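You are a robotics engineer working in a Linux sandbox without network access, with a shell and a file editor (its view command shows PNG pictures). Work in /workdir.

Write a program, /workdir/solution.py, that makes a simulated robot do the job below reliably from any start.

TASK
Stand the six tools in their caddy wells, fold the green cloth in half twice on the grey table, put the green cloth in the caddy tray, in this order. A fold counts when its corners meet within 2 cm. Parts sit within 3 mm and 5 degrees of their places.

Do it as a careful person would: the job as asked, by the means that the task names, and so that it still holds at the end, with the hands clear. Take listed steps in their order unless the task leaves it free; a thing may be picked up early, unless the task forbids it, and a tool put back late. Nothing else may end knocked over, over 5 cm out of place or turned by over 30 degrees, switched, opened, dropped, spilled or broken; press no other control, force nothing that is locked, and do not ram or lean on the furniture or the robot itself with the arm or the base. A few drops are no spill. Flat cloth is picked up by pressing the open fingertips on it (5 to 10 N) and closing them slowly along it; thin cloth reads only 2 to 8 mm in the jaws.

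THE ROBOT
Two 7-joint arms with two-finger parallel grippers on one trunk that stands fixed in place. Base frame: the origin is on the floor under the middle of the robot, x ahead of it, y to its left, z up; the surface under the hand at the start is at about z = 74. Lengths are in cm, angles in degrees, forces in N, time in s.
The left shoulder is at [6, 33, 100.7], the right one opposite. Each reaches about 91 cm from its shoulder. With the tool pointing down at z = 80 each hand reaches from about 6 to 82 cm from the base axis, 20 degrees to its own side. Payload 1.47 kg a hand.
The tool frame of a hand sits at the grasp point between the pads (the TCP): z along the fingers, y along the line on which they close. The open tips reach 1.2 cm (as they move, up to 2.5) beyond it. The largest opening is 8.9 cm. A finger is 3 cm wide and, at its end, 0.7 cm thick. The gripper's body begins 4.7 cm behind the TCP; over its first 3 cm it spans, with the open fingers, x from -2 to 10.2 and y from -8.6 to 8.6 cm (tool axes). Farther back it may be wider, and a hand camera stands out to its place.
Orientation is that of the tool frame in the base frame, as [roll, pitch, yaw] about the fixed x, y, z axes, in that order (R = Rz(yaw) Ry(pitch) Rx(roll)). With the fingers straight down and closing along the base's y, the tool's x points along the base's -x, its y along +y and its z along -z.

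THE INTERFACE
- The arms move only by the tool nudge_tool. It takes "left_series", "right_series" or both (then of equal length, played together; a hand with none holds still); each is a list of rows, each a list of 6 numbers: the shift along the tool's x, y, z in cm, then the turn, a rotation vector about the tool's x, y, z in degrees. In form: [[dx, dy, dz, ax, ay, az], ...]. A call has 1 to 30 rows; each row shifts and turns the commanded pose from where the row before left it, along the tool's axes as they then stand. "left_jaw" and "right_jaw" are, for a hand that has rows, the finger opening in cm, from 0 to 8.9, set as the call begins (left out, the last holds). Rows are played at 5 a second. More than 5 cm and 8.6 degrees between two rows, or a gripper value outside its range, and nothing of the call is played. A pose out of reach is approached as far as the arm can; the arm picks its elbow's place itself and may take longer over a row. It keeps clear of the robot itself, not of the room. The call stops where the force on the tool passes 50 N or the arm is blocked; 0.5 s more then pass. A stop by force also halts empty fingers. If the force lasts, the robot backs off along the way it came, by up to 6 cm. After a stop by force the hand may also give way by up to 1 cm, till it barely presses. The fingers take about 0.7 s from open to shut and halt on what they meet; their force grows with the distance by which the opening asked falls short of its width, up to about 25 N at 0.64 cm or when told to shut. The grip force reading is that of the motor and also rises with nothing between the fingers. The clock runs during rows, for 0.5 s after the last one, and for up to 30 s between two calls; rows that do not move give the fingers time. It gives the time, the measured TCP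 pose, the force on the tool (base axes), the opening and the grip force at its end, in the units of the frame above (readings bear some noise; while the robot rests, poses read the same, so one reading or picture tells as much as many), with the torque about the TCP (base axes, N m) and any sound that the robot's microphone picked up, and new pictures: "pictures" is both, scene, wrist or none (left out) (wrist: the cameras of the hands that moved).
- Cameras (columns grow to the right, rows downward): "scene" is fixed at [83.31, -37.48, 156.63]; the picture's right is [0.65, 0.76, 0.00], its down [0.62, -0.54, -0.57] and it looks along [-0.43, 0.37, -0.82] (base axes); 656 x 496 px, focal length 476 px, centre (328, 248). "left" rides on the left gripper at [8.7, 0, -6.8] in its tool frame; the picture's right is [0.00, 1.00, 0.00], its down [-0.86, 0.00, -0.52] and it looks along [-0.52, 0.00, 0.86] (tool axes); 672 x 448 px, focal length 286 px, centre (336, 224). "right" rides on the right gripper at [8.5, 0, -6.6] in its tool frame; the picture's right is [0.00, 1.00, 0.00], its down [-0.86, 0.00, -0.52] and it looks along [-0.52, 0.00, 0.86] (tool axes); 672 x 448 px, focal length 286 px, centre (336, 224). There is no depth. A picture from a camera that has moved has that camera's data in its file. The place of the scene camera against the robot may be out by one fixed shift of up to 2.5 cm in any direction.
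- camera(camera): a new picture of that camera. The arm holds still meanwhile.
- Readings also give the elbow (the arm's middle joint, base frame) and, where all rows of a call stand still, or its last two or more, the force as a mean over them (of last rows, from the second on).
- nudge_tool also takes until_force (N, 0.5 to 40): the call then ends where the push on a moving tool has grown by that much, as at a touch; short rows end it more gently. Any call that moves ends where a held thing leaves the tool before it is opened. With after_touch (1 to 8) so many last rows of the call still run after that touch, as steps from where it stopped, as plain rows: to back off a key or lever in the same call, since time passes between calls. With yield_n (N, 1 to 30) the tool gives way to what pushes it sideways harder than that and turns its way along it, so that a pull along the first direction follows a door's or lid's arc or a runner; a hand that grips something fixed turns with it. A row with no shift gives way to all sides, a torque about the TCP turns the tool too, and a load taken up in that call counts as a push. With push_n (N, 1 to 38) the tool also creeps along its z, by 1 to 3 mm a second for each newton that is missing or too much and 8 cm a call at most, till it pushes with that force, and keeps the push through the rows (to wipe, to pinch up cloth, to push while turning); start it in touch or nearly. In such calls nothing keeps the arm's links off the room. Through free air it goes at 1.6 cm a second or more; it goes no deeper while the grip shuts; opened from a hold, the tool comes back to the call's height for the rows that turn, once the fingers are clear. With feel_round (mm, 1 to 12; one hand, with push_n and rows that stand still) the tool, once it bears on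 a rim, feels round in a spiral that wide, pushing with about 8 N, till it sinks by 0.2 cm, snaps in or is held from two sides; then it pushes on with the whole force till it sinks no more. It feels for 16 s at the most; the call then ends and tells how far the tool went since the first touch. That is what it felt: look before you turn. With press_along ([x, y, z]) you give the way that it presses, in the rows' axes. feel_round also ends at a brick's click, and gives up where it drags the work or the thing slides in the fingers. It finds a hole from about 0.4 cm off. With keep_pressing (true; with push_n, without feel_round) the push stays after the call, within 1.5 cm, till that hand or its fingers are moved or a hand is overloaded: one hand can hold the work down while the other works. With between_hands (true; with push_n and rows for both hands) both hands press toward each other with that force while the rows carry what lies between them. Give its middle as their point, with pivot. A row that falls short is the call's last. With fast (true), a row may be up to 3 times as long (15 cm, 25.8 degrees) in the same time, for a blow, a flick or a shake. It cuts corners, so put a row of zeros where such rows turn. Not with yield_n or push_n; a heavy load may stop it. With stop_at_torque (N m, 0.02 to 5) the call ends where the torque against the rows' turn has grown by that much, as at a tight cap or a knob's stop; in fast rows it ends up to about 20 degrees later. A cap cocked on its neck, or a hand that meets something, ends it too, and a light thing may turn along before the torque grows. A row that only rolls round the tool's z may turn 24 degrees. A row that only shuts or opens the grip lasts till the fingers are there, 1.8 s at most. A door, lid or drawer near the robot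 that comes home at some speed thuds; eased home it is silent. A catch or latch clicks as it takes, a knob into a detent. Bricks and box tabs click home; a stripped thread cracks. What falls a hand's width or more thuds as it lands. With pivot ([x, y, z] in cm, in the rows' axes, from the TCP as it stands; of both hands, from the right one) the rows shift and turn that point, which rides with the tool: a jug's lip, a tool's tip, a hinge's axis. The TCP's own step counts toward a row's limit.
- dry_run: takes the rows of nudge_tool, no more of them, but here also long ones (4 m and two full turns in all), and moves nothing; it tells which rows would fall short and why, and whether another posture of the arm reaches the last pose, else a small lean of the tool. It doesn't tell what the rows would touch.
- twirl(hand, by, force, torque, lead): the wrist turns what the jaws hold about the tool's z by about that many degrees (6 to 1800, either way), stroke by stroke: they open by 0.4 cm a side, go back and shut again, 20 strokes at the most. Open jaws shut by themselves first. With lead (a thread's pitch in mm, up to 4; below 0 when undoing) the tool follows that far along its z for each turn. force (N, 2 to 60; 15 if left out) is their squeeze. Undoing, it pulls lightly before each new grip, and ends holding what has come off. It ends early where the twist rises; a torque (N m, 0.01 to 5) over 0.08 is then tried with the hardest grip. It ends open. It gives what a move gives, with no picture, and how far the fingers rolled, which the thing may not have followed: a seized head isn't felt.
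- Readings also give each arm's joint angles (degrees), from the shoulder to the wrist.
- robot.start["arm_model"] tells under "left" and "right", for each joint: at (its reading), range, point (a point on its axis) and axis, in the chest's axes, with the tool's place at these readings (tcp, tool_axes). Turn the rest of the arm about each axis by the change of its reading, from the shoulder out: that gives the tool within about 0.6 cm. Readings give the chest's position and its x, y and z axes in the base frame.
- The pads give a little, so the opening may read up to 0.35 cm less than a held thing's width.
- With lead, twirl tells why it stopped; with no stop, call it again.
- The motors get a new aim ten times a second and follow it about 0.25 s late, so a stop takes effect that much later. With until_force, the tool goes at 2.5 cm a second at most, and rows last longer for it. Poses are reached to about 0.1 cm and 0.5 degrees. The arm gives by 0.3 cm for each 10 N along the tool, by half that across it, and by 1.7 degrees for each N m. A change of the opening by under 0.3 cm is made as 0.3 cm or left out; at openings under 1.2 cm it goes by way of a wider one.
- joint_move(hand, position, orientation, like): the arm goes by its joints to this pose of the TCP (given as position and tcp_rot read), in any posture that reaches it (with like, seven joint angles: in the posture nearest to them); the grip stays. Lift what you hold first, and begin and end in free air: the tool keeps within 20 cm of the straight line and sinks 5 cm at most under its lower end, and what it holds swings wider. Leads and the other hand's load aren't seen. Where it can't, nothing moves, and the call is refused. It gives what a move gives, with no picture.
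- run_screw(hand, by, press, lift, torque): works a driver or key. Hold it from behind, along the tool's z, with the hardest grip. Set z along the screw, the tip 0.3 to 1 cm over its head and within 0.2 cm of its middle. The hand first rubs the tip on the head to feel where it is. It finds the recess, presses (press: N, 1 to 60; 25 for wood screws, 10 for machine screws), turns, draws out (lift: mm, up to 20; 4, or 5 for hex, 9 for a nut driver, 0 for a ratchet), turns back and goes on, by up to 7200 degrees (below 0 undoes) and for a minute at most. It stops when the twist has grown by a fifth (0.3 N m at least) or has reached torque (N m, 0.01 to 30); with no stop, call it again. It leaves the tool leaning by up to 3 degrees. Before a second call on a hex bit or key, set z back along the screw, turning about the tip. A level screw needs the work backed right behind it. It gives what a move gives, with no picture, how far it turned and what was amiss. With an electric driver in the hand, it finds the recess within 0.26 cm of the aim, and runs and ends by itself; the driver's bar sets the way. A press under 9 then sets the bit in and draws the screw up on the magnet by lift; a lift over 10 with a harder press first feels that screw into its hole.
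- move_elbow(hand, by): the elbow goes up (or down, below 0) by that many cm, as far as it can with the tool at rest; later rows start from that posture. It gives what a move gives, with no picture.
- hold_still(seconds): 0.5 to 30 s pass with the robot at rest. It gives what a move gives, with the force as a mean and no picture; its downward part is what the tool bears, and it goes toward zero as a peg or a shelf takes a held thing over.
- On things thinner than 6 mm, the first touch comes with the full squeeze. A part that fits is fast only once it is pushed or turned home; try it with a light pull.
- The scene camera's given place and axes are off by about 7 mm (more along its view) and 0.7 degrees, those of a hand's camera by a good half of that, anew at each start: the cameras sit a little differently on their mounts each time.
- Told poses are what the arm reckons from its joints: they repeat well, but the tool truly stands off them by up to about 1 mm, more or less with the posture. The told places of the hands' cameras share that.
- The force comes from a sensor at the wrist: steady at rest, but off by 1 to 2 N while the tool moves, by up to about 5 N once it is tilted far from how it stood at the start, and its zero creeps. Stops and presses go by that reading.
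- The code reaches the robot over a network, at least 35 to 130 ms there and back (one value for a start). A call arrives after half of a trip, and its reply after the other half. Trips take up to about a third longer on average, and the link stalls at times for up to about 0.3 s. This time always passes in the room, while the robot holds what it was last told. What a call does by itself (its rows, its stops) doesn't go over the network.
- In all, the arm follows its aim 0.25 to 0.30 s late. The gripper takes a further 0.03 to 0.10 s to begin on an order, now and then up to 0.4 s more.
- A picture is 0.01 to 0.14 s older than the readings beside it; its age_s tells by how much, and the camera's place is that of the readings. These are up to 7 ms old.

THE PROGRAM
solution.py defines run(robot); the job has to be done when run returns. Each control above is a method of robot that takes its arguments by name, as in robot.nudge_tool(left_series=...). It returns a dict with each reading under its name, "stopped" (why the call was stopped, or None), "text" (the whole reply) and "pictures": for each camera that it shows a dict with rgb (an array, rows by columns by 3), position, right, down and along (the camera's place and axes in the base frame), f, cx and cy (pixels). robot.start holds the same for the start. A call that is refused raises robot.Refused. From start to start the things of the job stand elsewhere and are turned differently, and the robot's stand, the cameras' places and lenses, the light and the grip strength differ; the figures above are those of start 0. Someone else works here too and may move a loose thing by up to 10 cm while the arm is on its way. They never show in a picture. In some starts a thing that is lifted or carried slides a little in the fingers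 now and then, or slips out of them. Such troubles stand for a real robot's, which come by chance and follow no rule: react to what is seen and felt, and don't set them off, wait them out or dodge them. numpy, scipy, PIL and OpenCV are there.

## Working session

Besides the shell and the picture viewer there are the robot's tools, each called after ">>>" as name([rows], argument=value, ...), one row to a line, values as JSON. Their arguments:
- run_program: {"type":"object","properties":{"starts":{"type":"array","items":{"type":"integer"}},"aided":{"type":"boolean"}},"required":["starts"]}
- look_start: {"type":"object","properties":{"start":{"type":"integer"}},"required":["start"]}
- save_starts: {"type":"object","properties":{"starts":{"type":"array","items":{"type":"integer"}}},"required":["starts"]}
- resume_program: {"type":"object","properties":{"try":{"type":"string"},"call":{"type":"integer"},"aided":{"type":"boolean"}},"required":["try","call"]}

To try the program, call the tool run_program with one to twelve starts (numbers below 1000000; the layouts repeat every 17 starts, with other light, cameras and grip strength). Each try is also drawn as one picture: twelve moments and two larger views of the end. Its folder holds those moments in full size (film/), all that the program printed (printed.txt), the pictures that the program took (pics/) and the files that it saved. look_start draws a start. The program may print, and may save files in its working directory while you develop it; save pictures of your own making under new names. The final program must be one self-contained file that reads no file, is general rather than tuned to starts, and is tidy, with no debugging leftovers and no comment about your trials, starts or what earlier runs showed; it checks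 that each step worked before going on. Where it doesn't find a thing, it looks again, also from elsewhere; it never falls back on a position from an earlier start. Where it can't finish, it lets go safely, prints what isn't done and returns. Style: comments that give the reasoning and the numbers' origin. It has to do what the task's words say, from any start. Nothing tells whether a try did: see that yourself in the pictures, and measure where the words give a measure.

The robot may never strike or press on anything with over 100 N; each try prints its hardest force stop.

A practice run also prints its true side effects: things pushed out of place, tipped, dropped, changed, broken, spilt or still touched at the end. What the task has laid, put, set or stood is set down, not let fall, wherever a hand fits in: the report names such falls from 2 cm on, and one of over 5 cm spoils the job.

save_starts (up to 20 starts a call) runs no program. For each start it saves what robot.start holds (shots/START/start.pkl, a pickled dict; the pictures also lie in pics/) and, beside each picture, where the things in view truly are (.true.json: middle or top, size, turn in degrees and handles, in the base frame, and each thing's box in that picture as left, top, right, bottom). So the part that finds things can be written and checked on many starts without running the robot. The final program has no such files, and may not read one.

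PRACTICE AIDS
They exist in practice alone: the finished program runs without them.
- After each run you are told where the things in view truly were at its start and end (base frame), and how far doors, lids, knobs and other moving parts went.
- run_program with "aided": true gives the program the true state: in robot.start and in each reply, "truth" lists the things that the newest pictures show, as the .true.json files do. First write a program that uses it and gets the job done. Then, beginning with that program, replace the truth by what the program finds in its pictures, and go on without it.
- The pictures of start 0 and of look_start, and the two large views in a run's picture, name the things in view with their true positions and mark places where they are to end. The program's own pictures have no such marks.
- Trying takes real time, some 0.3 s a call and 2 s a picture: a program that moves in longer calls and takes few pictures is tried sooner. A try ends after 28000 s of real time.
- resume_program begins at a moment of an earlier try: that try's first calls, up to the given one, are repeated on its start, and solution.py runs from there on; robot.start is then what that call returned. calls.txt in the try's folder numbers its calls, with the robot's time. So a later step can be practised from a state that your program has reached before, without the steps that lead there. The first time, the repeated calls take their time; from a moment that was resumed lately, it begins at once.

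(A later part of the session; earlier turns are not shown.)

View /workdir/viz/a.png

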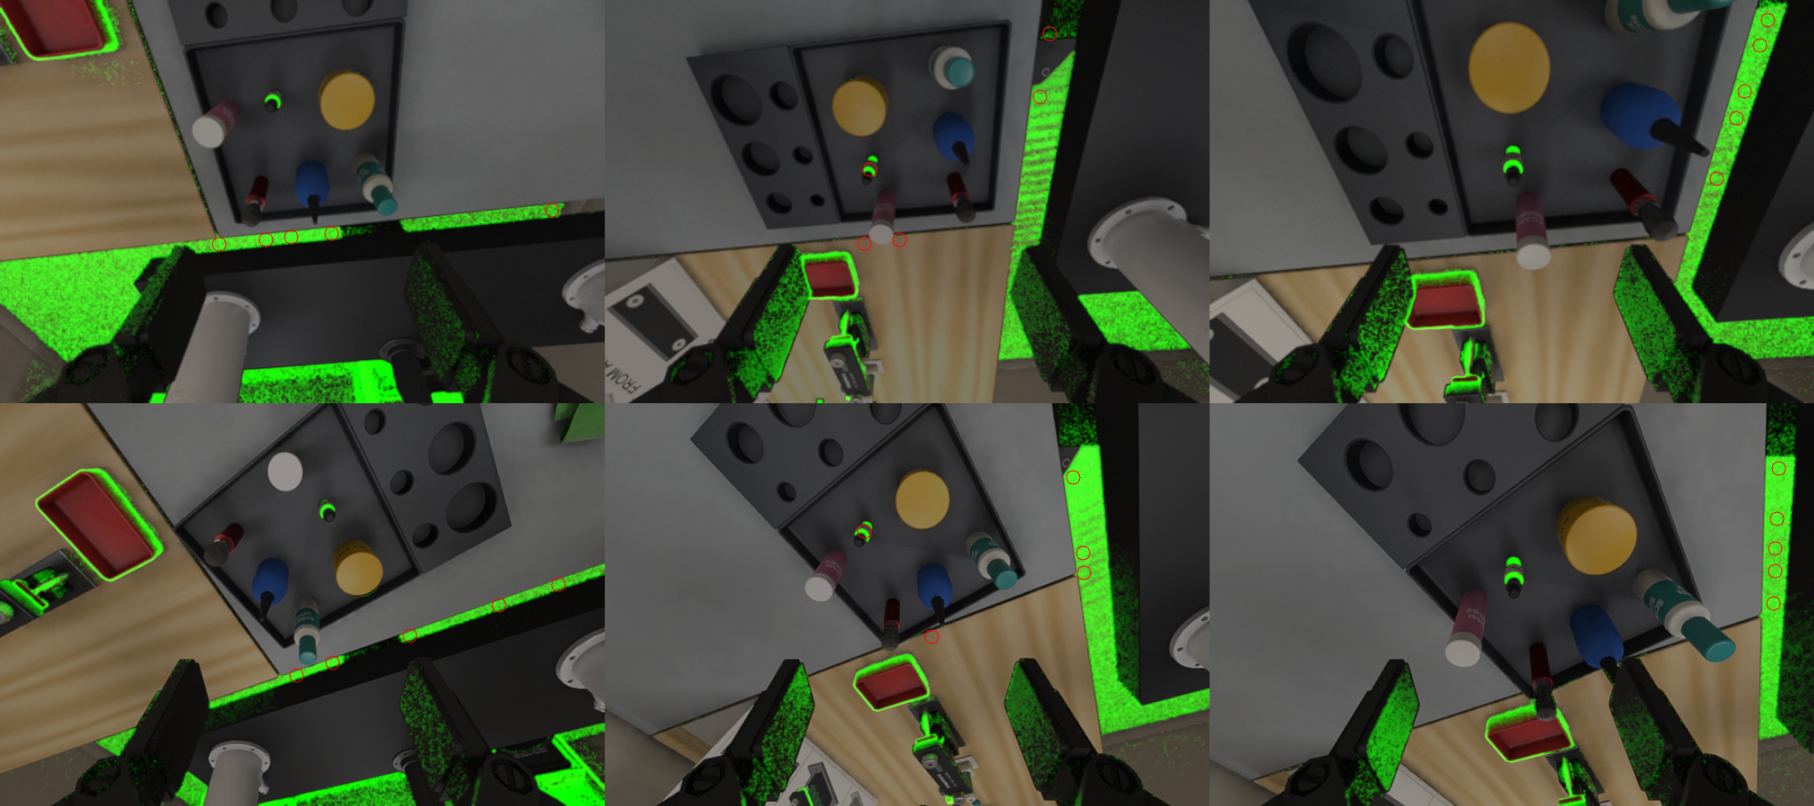

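```bash
cd /workdir; ls; wc -l src/*.py dev/*.py; cat src/motion.py
```

```text
dev
pics
runs
shots
solution.py
src
start0
viz
  133 src/caddy.py
  107 src/cloth_see.py
  183 src/motion.py
  142 src/tool_see.py
   98 src/view.py
   89 dev/base0.py
    7 dev/lib.py
   38 dev/logger.py
    9 dev/overview.py
   25 dev/p1.py
   14 dev/p2.py
   47 dev/p3.py
  124 dev/p4.py
   58 dev/p5.py
   30 dev/p6.py
   13 dev/sheet.py
   29 dev/show.py
   15 dev/t_cad.py
   22 dev/t_cad2.py
   24 dev/t_col.py
   78 dev/t_geo.py
   25 dev/t_geo2.py
   47 dev/t_out.py
   25 dev/t_shape.py
   25 dev/t_tool.py
   36 dev/t_tool2.py
   10 dev/t_tool3.py
   12 dev/t_tool4.py
   10 dev/t_tool5.py
 1475 total
import itertools

import cv2
import numpy as np
from scipy import ndimage
from scipy.optimize import least_squares, minimize
from scipy.spatial.transform import Rotation

# ---------------------------------------------------------------------------
# Moving the hands
#
# A pose is [x, y, z, yaw, lean_x, lean_y]: the place of the shut fingertips,
# the hand's turn about the vertical (0: camera toward the robot, fingers
# closing along y) and the degrees by which the fingers point toward +x and +y.
# ---------------------------------------------------------------------------

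HANDS = ("left", "right")
SHOULDER = {"left": np.array([6.0, 33.0, 100.7]), "right": np.array([6.0, -33.0, 100.7])}
SIDE = {"left": 1, "right": -1}
TIP = 2.5    # the shut fingertips lie this far beyond the TCP
OPEN = 8.9   # the largest opening


class GiveUp(Exception):
    """A step can't be finished; the text says why."""


def unit(v):
    v = np.asarray(v, float)
    return v / (np.linalg.norm(v) + 1e-12)


def heading(v):
    return np.degrees(np.arctan2(v[1], v[0]))


def towards(degrees):
    return np.array([np.cos(np.radians(degrees)), np.sin(np.radians(degrees))])


def across(v):
    """v turned a quarter to the left."""
    return np.array([-v[1], v[0]])


def wrap(degrees, period=360.0):
    return (degrees + period / 2) % period - period / 2


def dist(a, b):
    return float(np.linalg.norm(np.asarray(a) - np.asarray(b)))


def pose(xy, z, yaw, lean=(0.0, 0.0)):
    return np.array([xy[0], xy[1], z, yaw, lean[0], lean[1]], float)


def at_height(p, z):
    return pose(p, z, p[3], p[4:])


def axes(p):
    """The tool's axes (columns) at a pose."""
    lean = Rotation.from_rotvec([p[5], -p[4], 0.0], degrees=True)
    return (lean * Rotation.from_euler("z", p[3], degrees=True)).as_matrix() @ np.diag([-1.0, 1.0, -1.0])


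def reach_left_over(hand, p):
    """How much farther (cm) the arm could stretch at this pose.

    From the arm model: the wrist joint lies 24.7 cm behind the TCP and 7.6 cm
    off the tool's axis, and comes at most 64.9 cm from the shoulder.
    """
    z = axes(p)[:, 2]
    to_shoulder = SHOULDER[hand] - (p[:3] - (TIP + 24.7) * z)
    along = to_shoulder @ z
    return 64.9 - np.hypot(along, np.linalg.norm(to_shoulder - along * z) - 7.6)


def free_yaw(hand, xy, yaw):
    """The yaw, give or take full turns, as the last joint can do it, and its room (degrees).

    That joint is at its stop where the camera points back along the arm.
    """
    arm = heading(np.asarray(xy[:2]) - SHOULDER[hand][:2])
    turn = (SIDE[hand] * (yaw - arm)) % 360
    return arm + SIDE[hand] * turn, 180 - abs(turn - 180)


def in_reach(hand, p, spare=2.5):
    """The pose, leant away from the shoulder no more than the arm needs to get there."""
    outward = unit(p[:2] - SHOULDER[hand][:2])
    for lean in range(0, 42, 2):
        q = pose(p, p[2], p[3], p[4:] + lean * outward)
        if reach_left_over(hand, q) >= spare:
            break
    return q


class Arms:
    """Both arms, moved by poses in the base frame."""

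    def __init__(self, robot):
        self.robot = robot
        self.reading = robot.start

    def call(self, control, **arguments):
        self.reading = getattr(self.robot, control)(**arguments)
        return self.reading

    def tool_axes(self, hand):
        return Rotation.from_euler("xyz", self.reading[hand + "_tcp_rot"], degrees=True).as_matrix()

    def tcp(self, hand):
        return np.array(self.reading[hand + "_position"], float)

    def gap(self, hand):
        return self.reading[hand + "_finger_gap"]

    def force(self, hand):
        return np.array(self.reading[hand + "_force"], float)

    def pose(self, hand):
        R = self.tool_axes(hand)
        lean = unit(R[:2, 2]) * np.degrees(np.arccos(np.clip(-R[2, 2], -1, 1)))
        upright = Rotation.from_rotvec([-lean[1], lean[0], 0.0], degrees=True).as_matrix() @ R
        # The last joint reads 180 less than the hand's turn against the arm, which tells the full turns.
        tip = self.tcp(hand) + TIP * R[:, 2]
        arm = heading(tip[:2] - SHOULDER[hand][:2])
        rough = arm + SIDE[hand] * (self.reading[hand + "_joint angles"][6] + 180)
        return pose(tip, tip[2], rough + wrap(heading(-upright[:2, 0]) - rough), lean)

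    def move(self, step=4.0, turn=8.0, jaw=None, rest=0, look=False, **options):
        """Take the hands (left=, right=: a pose or a list of poses) along their ways together.

        A row is at most `step` cm and `turn` degrees long; `rest` rows stand
        still at the end. Returns whether the move ran to its end.
        """
        ways = {h: np.vstack([self.pose(h), options.pop(h)]) for h in HANDS if h in options}
        legs = np.max([self._leg_rows(way, step, turn) for way in ways.values()], axis=0)
        marks = np.r_[0.0, np.cumsum(np.maximum(legs, 1e-3))]
        count = int(np.ceil(marks[-1]))
        times = np.linspace(0, marks[-1], count + 1)
        if step > 1.5 and "until_force" not in options:
            # A short first and last row keep held things from swinging and the arm from lagging.
            count += 1
            times = np.r_[0.0, (np.arange(1, count) - 0.5) / (count - 1), 1.0] * marks[-1]
        rows = {}
        for hand, way in ways.items():
            poses = np.column_stack([np.interp(times, marks, column) for column in way.T])
            rows[hand] = [self._row(a, b) for a, b in zip(poses, poses[1:])] + [[0.0] * 6] * rest
        for first in range(0, count + rest, 30):
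            arguments = dict(options)
            for hand in rows:
                arguments[hand + "_series"] = rows[hand][first:first + 30]
                opening = jaw.get(hand) if isinstance(jaw, dict) else jaw
                if opening is not None and first == 0:
                    arguments[hand + "_jaw"] = float(opening)
            if look and first + 30 >= count + rest:
                arguments["pictures"] = "wrist"
            if self.call("nudge_tool", **arguments)["stopped"]:
                return False
        return True

    def stay(self, hands, rows=1, jaw=None, **options):
        """Rows that stand still: for the fingers, for pressing or for a mean of the force."""
        for hand in hands:
            options[hand + "_series"] = [[0.0] * 6] * rows
            if jaw is not None:
                options[hand + "_jaw"] = float(jaw)
        return not self.call("nudge_tool", **options)["stopped"]

    @staticmethod
    def _leg_rows(way, step, turn):
        change = np.diff(way, axis=0)
        angle = np.abs(change[:, 3]) + np.linalg.norm(change[:, 4:], axis=1)
        return np.maximum(np.linalg.norm(change[:, :3], axis=1) / step, angle / turn)

    @staticmethod
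    def _row(a, b):
        Ra, Rb = axes(a), axes(b)
        shift = Ra.T @ ((b[:3] - TIP * Rb[:, 2]) - (a[:3] - TIP * Ra[:, 2]))
        return [float(v) for v in np.r_[shift, Rotation.from_matrix(Ra.T @ Rb).as_rotvec(degrees=True)]]
```

```bash
cd /workdir; cat src/view.py src/caddy.py
```

```text
# ---------------------------------------------------------------------------
# Pictures
# ---------------------------------------------------------------------------

TABLE = 74.0  # the level of the grey table's top


def on_level(xy, z):
    xy = np.asarray(xy, float)
    return np.concatenate([xy, np.full(xy.shape[:-1] + (1,), z)], axis=-1)


def sample(image, pixels):
    """The image's values at (column, row) places of any shape."""
    flat = np.clip(pixels.reshape(-1, 2), -2, 4000).astype(np.float32)
    padded = np.zeros((-len(flat) % 1024 + len(flat), 2), np.float32)
    padded[:len(flat)] = flat
    values = cv2.remap(image, padded.reshape(-1, 1024, 2), None, cv2.INTER_LINEAR, borderMode=cv2.BORDER_REPLICATE)
    return values.reshape(-1, *image.shape[2:])[:len(flat)].reshape(pixels.shape[:-1] + image.shape[2:])


class View:
    """One picture of a hand camera, balanced so that the grey table reads about (1, 1, 1)."""

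    def __init__(self, picture, mount=np.zeros(6)):
        self.told_origin = np.array(picture["position"], float)
        self.told_axes = np.column_stack([picture["right"], picture["down"], picture["along"]])
        self.set_mount(mount)
        self.focal = picture["f"]
        self.centre = np.array([picture["cx"], picture["cy"]]) - 0.5
        rgb = picture["rgb"].astype(np.float32)
        self.size = np.array(rgb.shape[1::-1])

        # The greys ahead of the robot's own dark base (x > 25) are the table's and the caddy's.
        some = rgb[::4, ::4]
        ahead = self.on_plane(4 * np.indices(some.shape[:2])[::-1].transpose(1, 2, 0), TABLE)[..., 0] > 25
        grey = some[ahead & (np.ptp(some, axis=2) < 0.32 * some.max(axis=2)) & (some.max(axis=2) > 45)]
        if len(grey) < 100:
            grey = np.full((1, 3), 140.0)
        self.rgb = rgb / np.float32(np.median(grey / grey[:, 1:2], axis=0) * np.percentile(grey[:, 1], 80))
        self.shade = cv2.GaussianBlur(np.log(self.rgb.mean(axis=2) + 0.08), (0, 0), 0.7)
        self.maps = {}

    def set_mount(self, mount):
        """Correct the camera's told place by a shift (cm) and a turn (degrees) in its own axes."""
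        self.origin = self.told_origin + self.told_axes @ mount[:3]
        self.axes = self.told_axes @ Rotation.from_rotvec(mount[3:], degrees=True).as_matrix()

    def pixels(self, points):
        local = (np.asarray(points) - self.origin) @ self.axes
        return self.centre + self.focal * local[..., :2] / np.maximum(local[..., 2:], 1e-3)

    def on_plane(self, pixels, z):
        """Where the pixels' rays meet the level z, as x, y."""
        flat = (np.asarray(pixels, float) - self.centre) / self.focal
        rays = flat @ self.axes[:, :2].T + self.axes[:, 2]
        return self.origin[:2] + rays[..., :2] * (z - self.origin[2]) / np.minimum(rays[..., 2:], -1e-3)

    def inside(self, pixels, margin=2):
        return np.all((pixels >= margin) & (pixels <= self.size - 1 - margin), axis=-1)


def strongest_step(image, pixels, normals, within):
    """Where the image rises most steeply along each normal, `within` pixels either way, and how steeply."""
    offsets = np.arange(-within - 0.5, within + 0.75, 0.5)
    line = sample(image, pixels[:, None] + offsets[:, None] * normals[:, None])
    slope = line[:, 2:] - line[:, :-2]
    peak = np.clip(np.argmax(slope, axis=1), 1, slope.shape[1] - 2)
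    before, at, after = (slope[np.arange(len(peak)), peak + k] for k in (-1, 0, 1))
    fine = np.clip((before - after) / np.minimum(2 * (before - 2 * at + after), -1e-6), -1, 1)
    found = pixels + (offsets[peak + 1] + 0.5 * fine)[:, None] * normals
    return found, np.where((at >= before) & (at >= after), at, 0.0)


class Table:
    """As much of the grey table as has been seen, as a convex outline."""

    def __init__(self):
        self.outline = np.zeros((0, 2), np.float32)

    def add(self, view):
        rgb = cv2.blur(view.rgb, (5, 5))
        bright = rgb.max(axis=2)
        grey = (np.ptp(rgb, axis=2) < 0.14 * bright) & (bright > 0.68) & (bright < 1.3)
        grey = cv2.morphologyEx(grey.astype(np.uint8), cv2.MORPH_OPEN, np.ones((9, 9)))
        contours = cv2.findContours(grey, cv2.RETR_EXTERNAL, cv2.CHAIN_APPROX_SIMPLE)[0]
        for contour in contours:
            # The caddy may cut the table in two; the white arms give smaller patches, farther back.
            points = view.on_plane(contour[:, 0], TABLE)
            points = points[np.linalg.norm(points - view.origin[:2], axis=1) < 80]
            if cv2.contourArea(contour) > 1500 and len(points) and np.median(points[:, 0]) > 22:
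                self.outline = cv2.convexHull(np.vstack([self.outline, points]).astype(np.float32))[:, 0]

    def inside(self, xy):
        """How far the point lies inside the outline."""
        return cv2.pointPolygonTest(self.outline, (float(xy[0]), float(xy[1])), True) if len(self.outline) else 0.0


# ---------------------------------------------------------------------------
# Seeing the caddy
#
# Its own frame: the origin in its middle, the first axis across it and the
# second from the tray toward the wells. Its sizes are measured in close views.
# ---------------------------------------------------------------------------

RIM = TABLE + 2.4    # the top of the tray's walls and of the block of wells
FLOOR = TABLE + 0.4  # the floor of the tray and of the wells
HALF_WIDTH, HALF_LENGTH = 10.3, 15.3
TRAY_MIDDLE, TRAY_HALF = (0.0, -5.0), 9.9
# Middle and radius of each well, from the narrowest to the widest.
WELLS = [(-6.42, 7.2, 0.91), (-0.41, 7.2, 1.11), (6.01, 7.2, 1.38),
         (-6.42, 12.2, 1.62), (-0.41, 12.2, 2.12), (6.01, 12.2, 2.52)]


def caddy_edges():
    """Points on the caddy's edges, and the way from the dark to the light side at each."""
    ring = towards(np.arange(0, 360, 12)).T
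    # What shows of a well is the lower edge of its chamfer, 0.2 cm down.
    points = [on_level((u, w) + radius * ring, RIM - 0.2) for u, w, radius in WELLS]
    normals = [ring] * len(WELLS)
    for normal in towards(np.arange(0, 360, 90)).T:
        out, half = (abs(v) @ (HALF_WIDTH, HALF_LENGTH) for v in (normal, across(normal)))
        along = np.arange(1.2 - half, half - 1.2, 0.5)
        points.append(on_level(out * normal + along[:, None] * across(normal), RIM))
        normals.append(np.tile(normal, (len(along), 1)))
    return np.vstack(points), np.vstack(normals)


EDGE_POINTS, EDGE_NORMALS = caddy_edges()


class Caddy:
    def __init__(self, place):
        self.place = np.array(place, float)  # x, y, yaw
        self.middle, self.yaw = self.place[:2], self.place[2]
        self.axes = np.array([towards(self.yaw), towards(self.yaw + 90)])

    def to_base(self, local):
        return self.middle + np.asarray(local, float) @ self.axes

    def to_own(self, xy):
        return (np.asarray(xy, float) - self.middle) @ self.axes.T

    def well(self, index):
        return self.to_base(WELLS[index][:2])

    def corners(self):
        return self.to_base(np.array([(1, 1), (-1, 1), (-1, -1), (1, -1)]) * (HALF_WIDTH, HALF_LENGTH))

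    def outside(self, xy):
        """How far the points lie outside the caddy (below 0: over it)."""
        over = np.abs(self.to_own(xy)) - (HALF_WIDTH, HALF_LENGTH)
        return np.linalg.norm(np.maximum(over, 0), axis=-1) + np.minimum(over.max(axis=-1), 0)

    def level(self, xy):
        """The height of what a thing stands on at that place."""
        if self.outside(xy) > 0:
            return TABLE
        in_well = any(dist(xy, self.well(k)) < 0.5 for k in range(len(WELLS)))
        return FLOOR if in_well or self.to_own(xy)[1] < TRAY_MIDDLE[1] + TRAY_HALF else RIM

    def edges(self):
        return np.c_[self.to_base(EDGE_POINTS[:, :2]), EDGE_POINTS[:, 2]], EDGE_NORMALS @ self.axes


def spot_caddy(view, near=None):
    """The caddy's rough place in a view, by sliding its edges over the view as seen from above."""
    cell = 0.3
    centre, half, yaws = ((44.0, 5.0), 48, np.arange(0, 360, 3)) if near is None else (
        near.middle, 22, near.yaw + np.arange(-3, 3.1, 1.5))
    steps = np.arange(-half, half, cell)
    grid = np.stack(np.meshgrid(centre[0] + steps, centre[1] + steps, indexing="ij"), axis=-1)
    pixels = view.pixels(on_level(grid, RIM))
    slopes = np.array(np.gradient(cv2.GaussianBlur(sample(view.shade, pixels), (0, 0), 0.8)))
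    slopes *= view.inside(pixels) / (np.hypot(*slopes) + 0.04)
    best, reach = (0.0, None), int(19 / cell)
    for yaw in yaws:
        points, normals = Caddy((0, 0, yaw)).edges()
        cells = tuple(np.round(points[:, :2].T / cell).astype(int) + reach)
        score = 0.0
        for slope, part in zip(slopes, normals.T):
            kernel = np.zeros((2 * reach + 1,) * 2, np.float32)
            np.add.at(kernel, cells, part / len(points))
            score = score + cv2.filter2D(slope.astype(np.float32), -1, kernel, borderType=cv2.BORDER_CONSTANT)
        if near is not None:
            score[np.linalg.norm(grid - centre, axis=-1) > 3] = 0
        if score.max() > best[0]:
            best = score.max(), Caddy((*grid.reshape(-1, 2)[score.argmax()], yaw))
    return best


def measure_edges(view, caddy, within):
    """The caddy's edge points that the view shows: which, where and their normals in the picture."""
    points, normals = caddy.edges()
    pixels = view.pixels(points)
    along = view.pixels(points + 0.05 * on_level(across(normals.T).T, 0.0)) - pixels
    sideways = across(along.T).T / (np.linalg.norm(along, axis=1, keepdims=True) + 1e-9)
    found, step = strongest_step(view.shade, pixels, sideways, within)
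    # Seen from an edge's dark side, a well shows its wall and the outline hides its own.
    to_camera = view.origin - points
    shown = (to_camera[:, :2] * normals).sum(axis=1) < -0.04 * to_camera[:, 2]
    good = shown & view.inside(pixels, 6) & (step > 0.05)
    return good, found[good], sideways[good]


def fit_caddy(views, edges, caddy, mount, leeway):
    """The caddy's place and the camera's mount that explain the edges best, and the share of edges that fit."""
    def misses(guess):
        points = Caddy(guess[:3]).edges()[0]
        errors = [(guess[3:] - mount) / leeway]
        for view, (which, found, sideways) in zip(views, edges):
            view.set_mount(guess[3:])
            errors.append(((view.pixels(points[which]) - found) * sideways).sum(axis=1))
        return np.concatenate(errors)

    fit = least_squares(misses, np.r_[caddy.place, mount], loss="soft_l1", f_scale=0.3, max_nfev=30)
    errors = misses(fit.x)[6:]
    return Caddy(fit.x[:3]), fit.x[3:], np.sum(np.abs(errors) < 0.6) / max(len(errors), 60)


def trace_caddy(view, caddy, mount, leeway):
    """Draw the caddy onto its edges in one view, ever more closely."""
    trial = mount
    for within in (5, 3, 2):
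        view.set_mount(trial)
        edges = measure_edges(view, caddy, within)
        caddy, trial, share = fit_caddy([view], [edges], caddy, mount, leeway)
    view.set_mount(mount)
    return caddy, edges, share
```

```bash
cd /workdir; cat src/tool_see.py; cat dev/t_tool4.py
```

```text
# ---------------------------------------------------------------------------
# Seeing the tools
# ---------------------------------------------------------------------------

UP = np.array([0.0, 0.0, 1.0])


class Tool:
    """A round tool, known by its colour and its profile (both measured in close views).

    `profile` lists (height, radius, whether the piece from there up has the
    tool's colour); `hue` and `spread` are in degrees; `vivid` is the colour's
    saturation; `grip` is how far above the foot the fingertips take it.
    """

    def __init__(self, name, well, hue, spread, vivid, grip, profile):
        self.name, self.well, self.hue, self.spread, self.vivid, self.grip = name, well, hue, spread, vivid, grip
        self.heights, self.radii, self.coloured = np.array(profile, float).T
        self.radius, self.length = self.radii.max(), self.heights[-1]
        self.foot, self.axis = None, UP
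        self.usual = 0.9

    def standing(self):
        return self.axis[2] > 0.9

    def colour_map(self, view):
        """1 where a pixel has the tool's colour and 0 where not."""
        if self.name not in view.maps:
            hue, saturation, value = cv2.split(cv2.cvtColor(view.rgb, cv2.COLOR_RGB2HSV))
            vivid = saturation * value / (value + 0.05) / self.vivid
            vivid = np.clip(np.minimum(1.6 * vivid - 0.4, 7 - 4 * vivid), 0, 1)
            near = np.clip(3 - 2 * np.abs(wrap(hue - self.hue)) / self.spread, 0, 1)
            view.maps[self.name] = cv2.GaussianBlur(vivid * near, (0, 0), 0.8)
        return view.maps[self.name]

    def draw(self, view, foot, axis, corner, size):
        """The tool's coloured pieces as the view would show them, in a window of the picture."""
        side = unit(np.cross(axis, (0.6, 0.8, 0.0) if abs(axis[2]) > 0.7 else UP))
        ring = towards(np.arange(0, 360, 12)).T @ np.array([side, np.cross(axis, side)])
        rings = foot + self.heights[:, None, None] * axis + self.radii[:, None, None] * ring
        # Drawn three times as fine, with four more bits for the corners' places.
        pixels = np.clip((view.pixels(rings) - corner + 1 / 3) * 48, -1e6, 1e6).astype(np.int32)
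        canvas = np.zeros((3 * size[1], 3 * size[0]), np.uint8)
        level = (view.origin - foot) @ axis
        for k in np.argsort(-np.abs(self.heights[1:] + self.heights[:-1] - 2 * level)):
            cv2.fillConvexPoly(canvas, cv2.convexHull(pixels[k:k + 2].reshape(-1, 2)), 255 * int(self.coloured[k]), 8, 4)
        return cv2.resize(canvas, tuple(size), interpolation=cv2.INTER_AREA).astype(np.float32) / 255


def the_tools():
    """The six tools, the low ones first: so no tall one is in the hand's way at a well."""
    return [
        Tool("lens fluid bottle", 0, 19, 11, 0.45, 2.7,
             [(0, 0.75, 1), (2.3, 0.8, 0), (3.6, 0.8, 1), (3.9, 0.8, 1), (4.3, 0.56, 0), (4.9, 0.56, 0), (6.1, 0.35, 0)]),
        Tool("putty pot", 5, 41, 9, 0.6, 2.9, [(0, 2.4, 1), (4.0, 2.4, 1), (4.0, 2.5, 1), (5.0, 2.5, 1)]),
        Tool("swab tube", 2, 340, 9, 0.37, 4.6, [(0, 1.28, 1), (7.2, 1.28, 0), (8.2, 1.3, 0)]),
        Tool("red lens brush", 1, 0, 9, 0.5, 3.4,
             [(0, 0.92, 1), (5.5, 1.0, 1), (5.6, 0.82, 1), (6.2, 0.82, 0), (8.2, 1.0, 0), (8.9, 0.7, 0)]),
        Tool("screen spray", 3, 175, 15, 0.42, 4.4,
             [(0, 1.5, 0), (2.8, 1.5, 1), (6.2, 1.5, 0), (7.0, 1.5, 0), (7.6, 0.92, 1), (10.2, 0.92, 1)]),
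        Tool("air blower", 4, 219, 15, 0.62, 4.1,
             [(0, 1.7, 1), (0.7, 2.0, 1), (4.6, 2.0, 1), (5.9, 1.6, 1), (6.8, 0.65, 0), (10.8, 0.22, 0)])]


class Likeness:
    """How well the tool, in a pose near the given one, matches its colour in a view (1 at best)."""

    def __init__(self, tool, view, foot, axis, slack=1.0):
        self.tool, self.view = tool, view
        ends = foot + np.outer((0, tool.length), axis)
        box = view.pixels(ends[:, None] + (tool.radius + slack) * np.vstack([np.eye(3), -np.eye(3)])).reshape(-1, 2)
        self.corner = np.clip(box.min(axis=0), 0, view.size - 8).astype(int)
        self.size = np.maximum(np.clip(box.max(axis=0), 0, view.size).astype(int) - self.corner, 8)
        (left, top), (right, bottom) = self.corner, self.corner + self.size
        self.colour = tool.colour_map(view)[top:bottom, left:right]

    def __call__(self, foot, axis):
        drawn = self.tool.draw(self.view, foot, axis, self.corner, self.size)
        return 2 * float((drawn * self.colour).sum()) / (float(drawn.sum() + self.colour.sum()) + 20)


def adjust(tool, views, foot, axis, shifts, turns=(), step=0.3):
    """Shift the tool along `shifts` and turn it about `turns` till it matches the views best.

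    Returns the likeness, the foot and the axis.
    """
    likenesses = [Likeness(tool, view, foot, axis) for view in views]
    basis = np.array([np.r_[v, 0, 0, 0] for v in shifts] + [np.r_[0, 0, 0, v] for v in turns], float)

    def moved(amounts):
        change = amounts @ basis
        turned = Rotation.from_rotvec(change[3:] / (tool.length / 2)).apply(axis)
        return foot + change[:3] + (axis - turned) * tool.length / 2, turned

    start = np.zeros(len(basis))
    fit = minimize(lambda amounts: -np.mean([likeness(*moved(amounts)) for likeness in likenesses]), start,
                   method="Nelder-Mead", options={"initial_simplex": np.vstack([start, step * np.eye(len(basis))]),
                                                  "xatol": 0.01, "fatol": 1e-3, "maxfev": 60 * len(basis)})
    return (-fit.fun, *moved(fit.x))


def colour_spots(tool, view, table):
    """The pixels, over the table, where the tool's colour stands out most from what is round it."""
    colour = tool.colour_map(view)
    width = view.focal * tool.radius / (view.origin[2] - RIM)
    response = cv2.GaussianBlur(colour, (0, 0), 0.6 * width) - cv2.GaussianBlur(colour, (0, 0), 2.5 * width)
    peaks = np.argwhere((response == ndimage.maximum_filter(response, int(2 * width) + 1)) & (response > 0.05))
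    peaks = peaks[[table.inside(xy) > 0 for xy in view.on_plane(peaks[:, ::-1], RIM)]]
    return peaks[np.argsort(-response[tuple(peaks.T)])[:5], ::-1]


def find_tool(tool, views, caddy, table):
    """The best match for the tool in the views, standing or lying: likeness, foot and axis."""
    def rough(guess):
        return np.mean([Likeness(tool, view, *guess)(*guess) for view in views])

    upright, flat = [], []
    marks = np.arange(0.5, tool.length, 1.0)
    marks = marks[tool.coloured[np.searchsorted(tool.heights, marks) - 1] > 0]
    for view in views:
        for pixel in colour_spots(tool, view, table):
            level = caddy.level(view.on_plane(pixel, RIM))
            upright += [(on_level(view.on_plane(pixel, level + mark), level), UP) for mark in marks]
            middle = on_level(view.on_plane(pixel, level + tool.radius), level + tool.radius)
            flat += [(middle - np.median(marks) * axis, axis) for axis in on_level(towards(np.arange(0, 360, 20)).T, 0)]
    if not upright:
        return 0.0, None, UP
    matches = []
    for foot, _ in sorted(upright, key=rough)[-3:]:
        foot = adjust(tool, views, foot, UP, np.eye(3)[:2], step=0.6)[1]
        matches.append(adjust(tool, views, on_level(foot[:2], caddy.level(foot[:2])), UP, np.eye(3)[:2]))
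    if max(match[0] for match in matches) < tool.usual - 0.1:
        for foot, axis in sorted(flat, key=rough)[-4:]:
            for step in (1.0, 0.3):
                likeness, foot, axis = adjust(tool, views, foot, axis, np.eye(3), (UP, np.cross(UP, axis)), step)
            # With three more ways to fit, a lying pose has to do a little better.
            if axis[2] < 0.9 and TABLE < foot[2] + axis[2] * tool.length / 2 < RIM + 6:
                matches.append((likeness - 0.04, foot, axis))
    matches = [match for match in matches if table.inside(match[1]) > 0]
    return max(matches, key=lambda match: match[0], default=(0.0, None, UP))
__name__='x'
exec(open('dev/t_tool.py').read())
for tool in the_tools():
    E=[]; t0=time.time()
    for r,T,views in data:
        cad=Caddy(cal[r,'left'][1]); foot=np.r_[T[tool.name]['centre'][:2]+cad.middle-T['cleaning caddy']['centre'][:2],FLOOR]; row=[]; tab=Table(); tab.add(views[0]); tab.add(views[4])
        if tool.well==0: print(r,tab.outline.min(0),tab.outline.max(0),T['grey table']['top'][0]-39.5,T['grey table']['top'][1]+65.8)
        for vs in ([views[6+order.index(tool.name)]],views[4:6],[views[0],views[4]]):
            s,x,ax=find_tool(tool,vs,cad,tab); a=unit(foot[:2]-vs[0].origin[:2]); row+=[(x-foot)[:2]@a,(x-foot)[:2]@across(a),s]
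            if dist(x,foot)>0.5 or ax[2]<1: print('   ',r,len(row)//3,s,x,ax,foot)
        E.append(row)
    E=np.array(E); print(tool.name,'%.1fs'%((time.time()-t0)/30),'err mean',E.mean(0),'sd',E.std(0),'min',E.min(0)[2::3])
```

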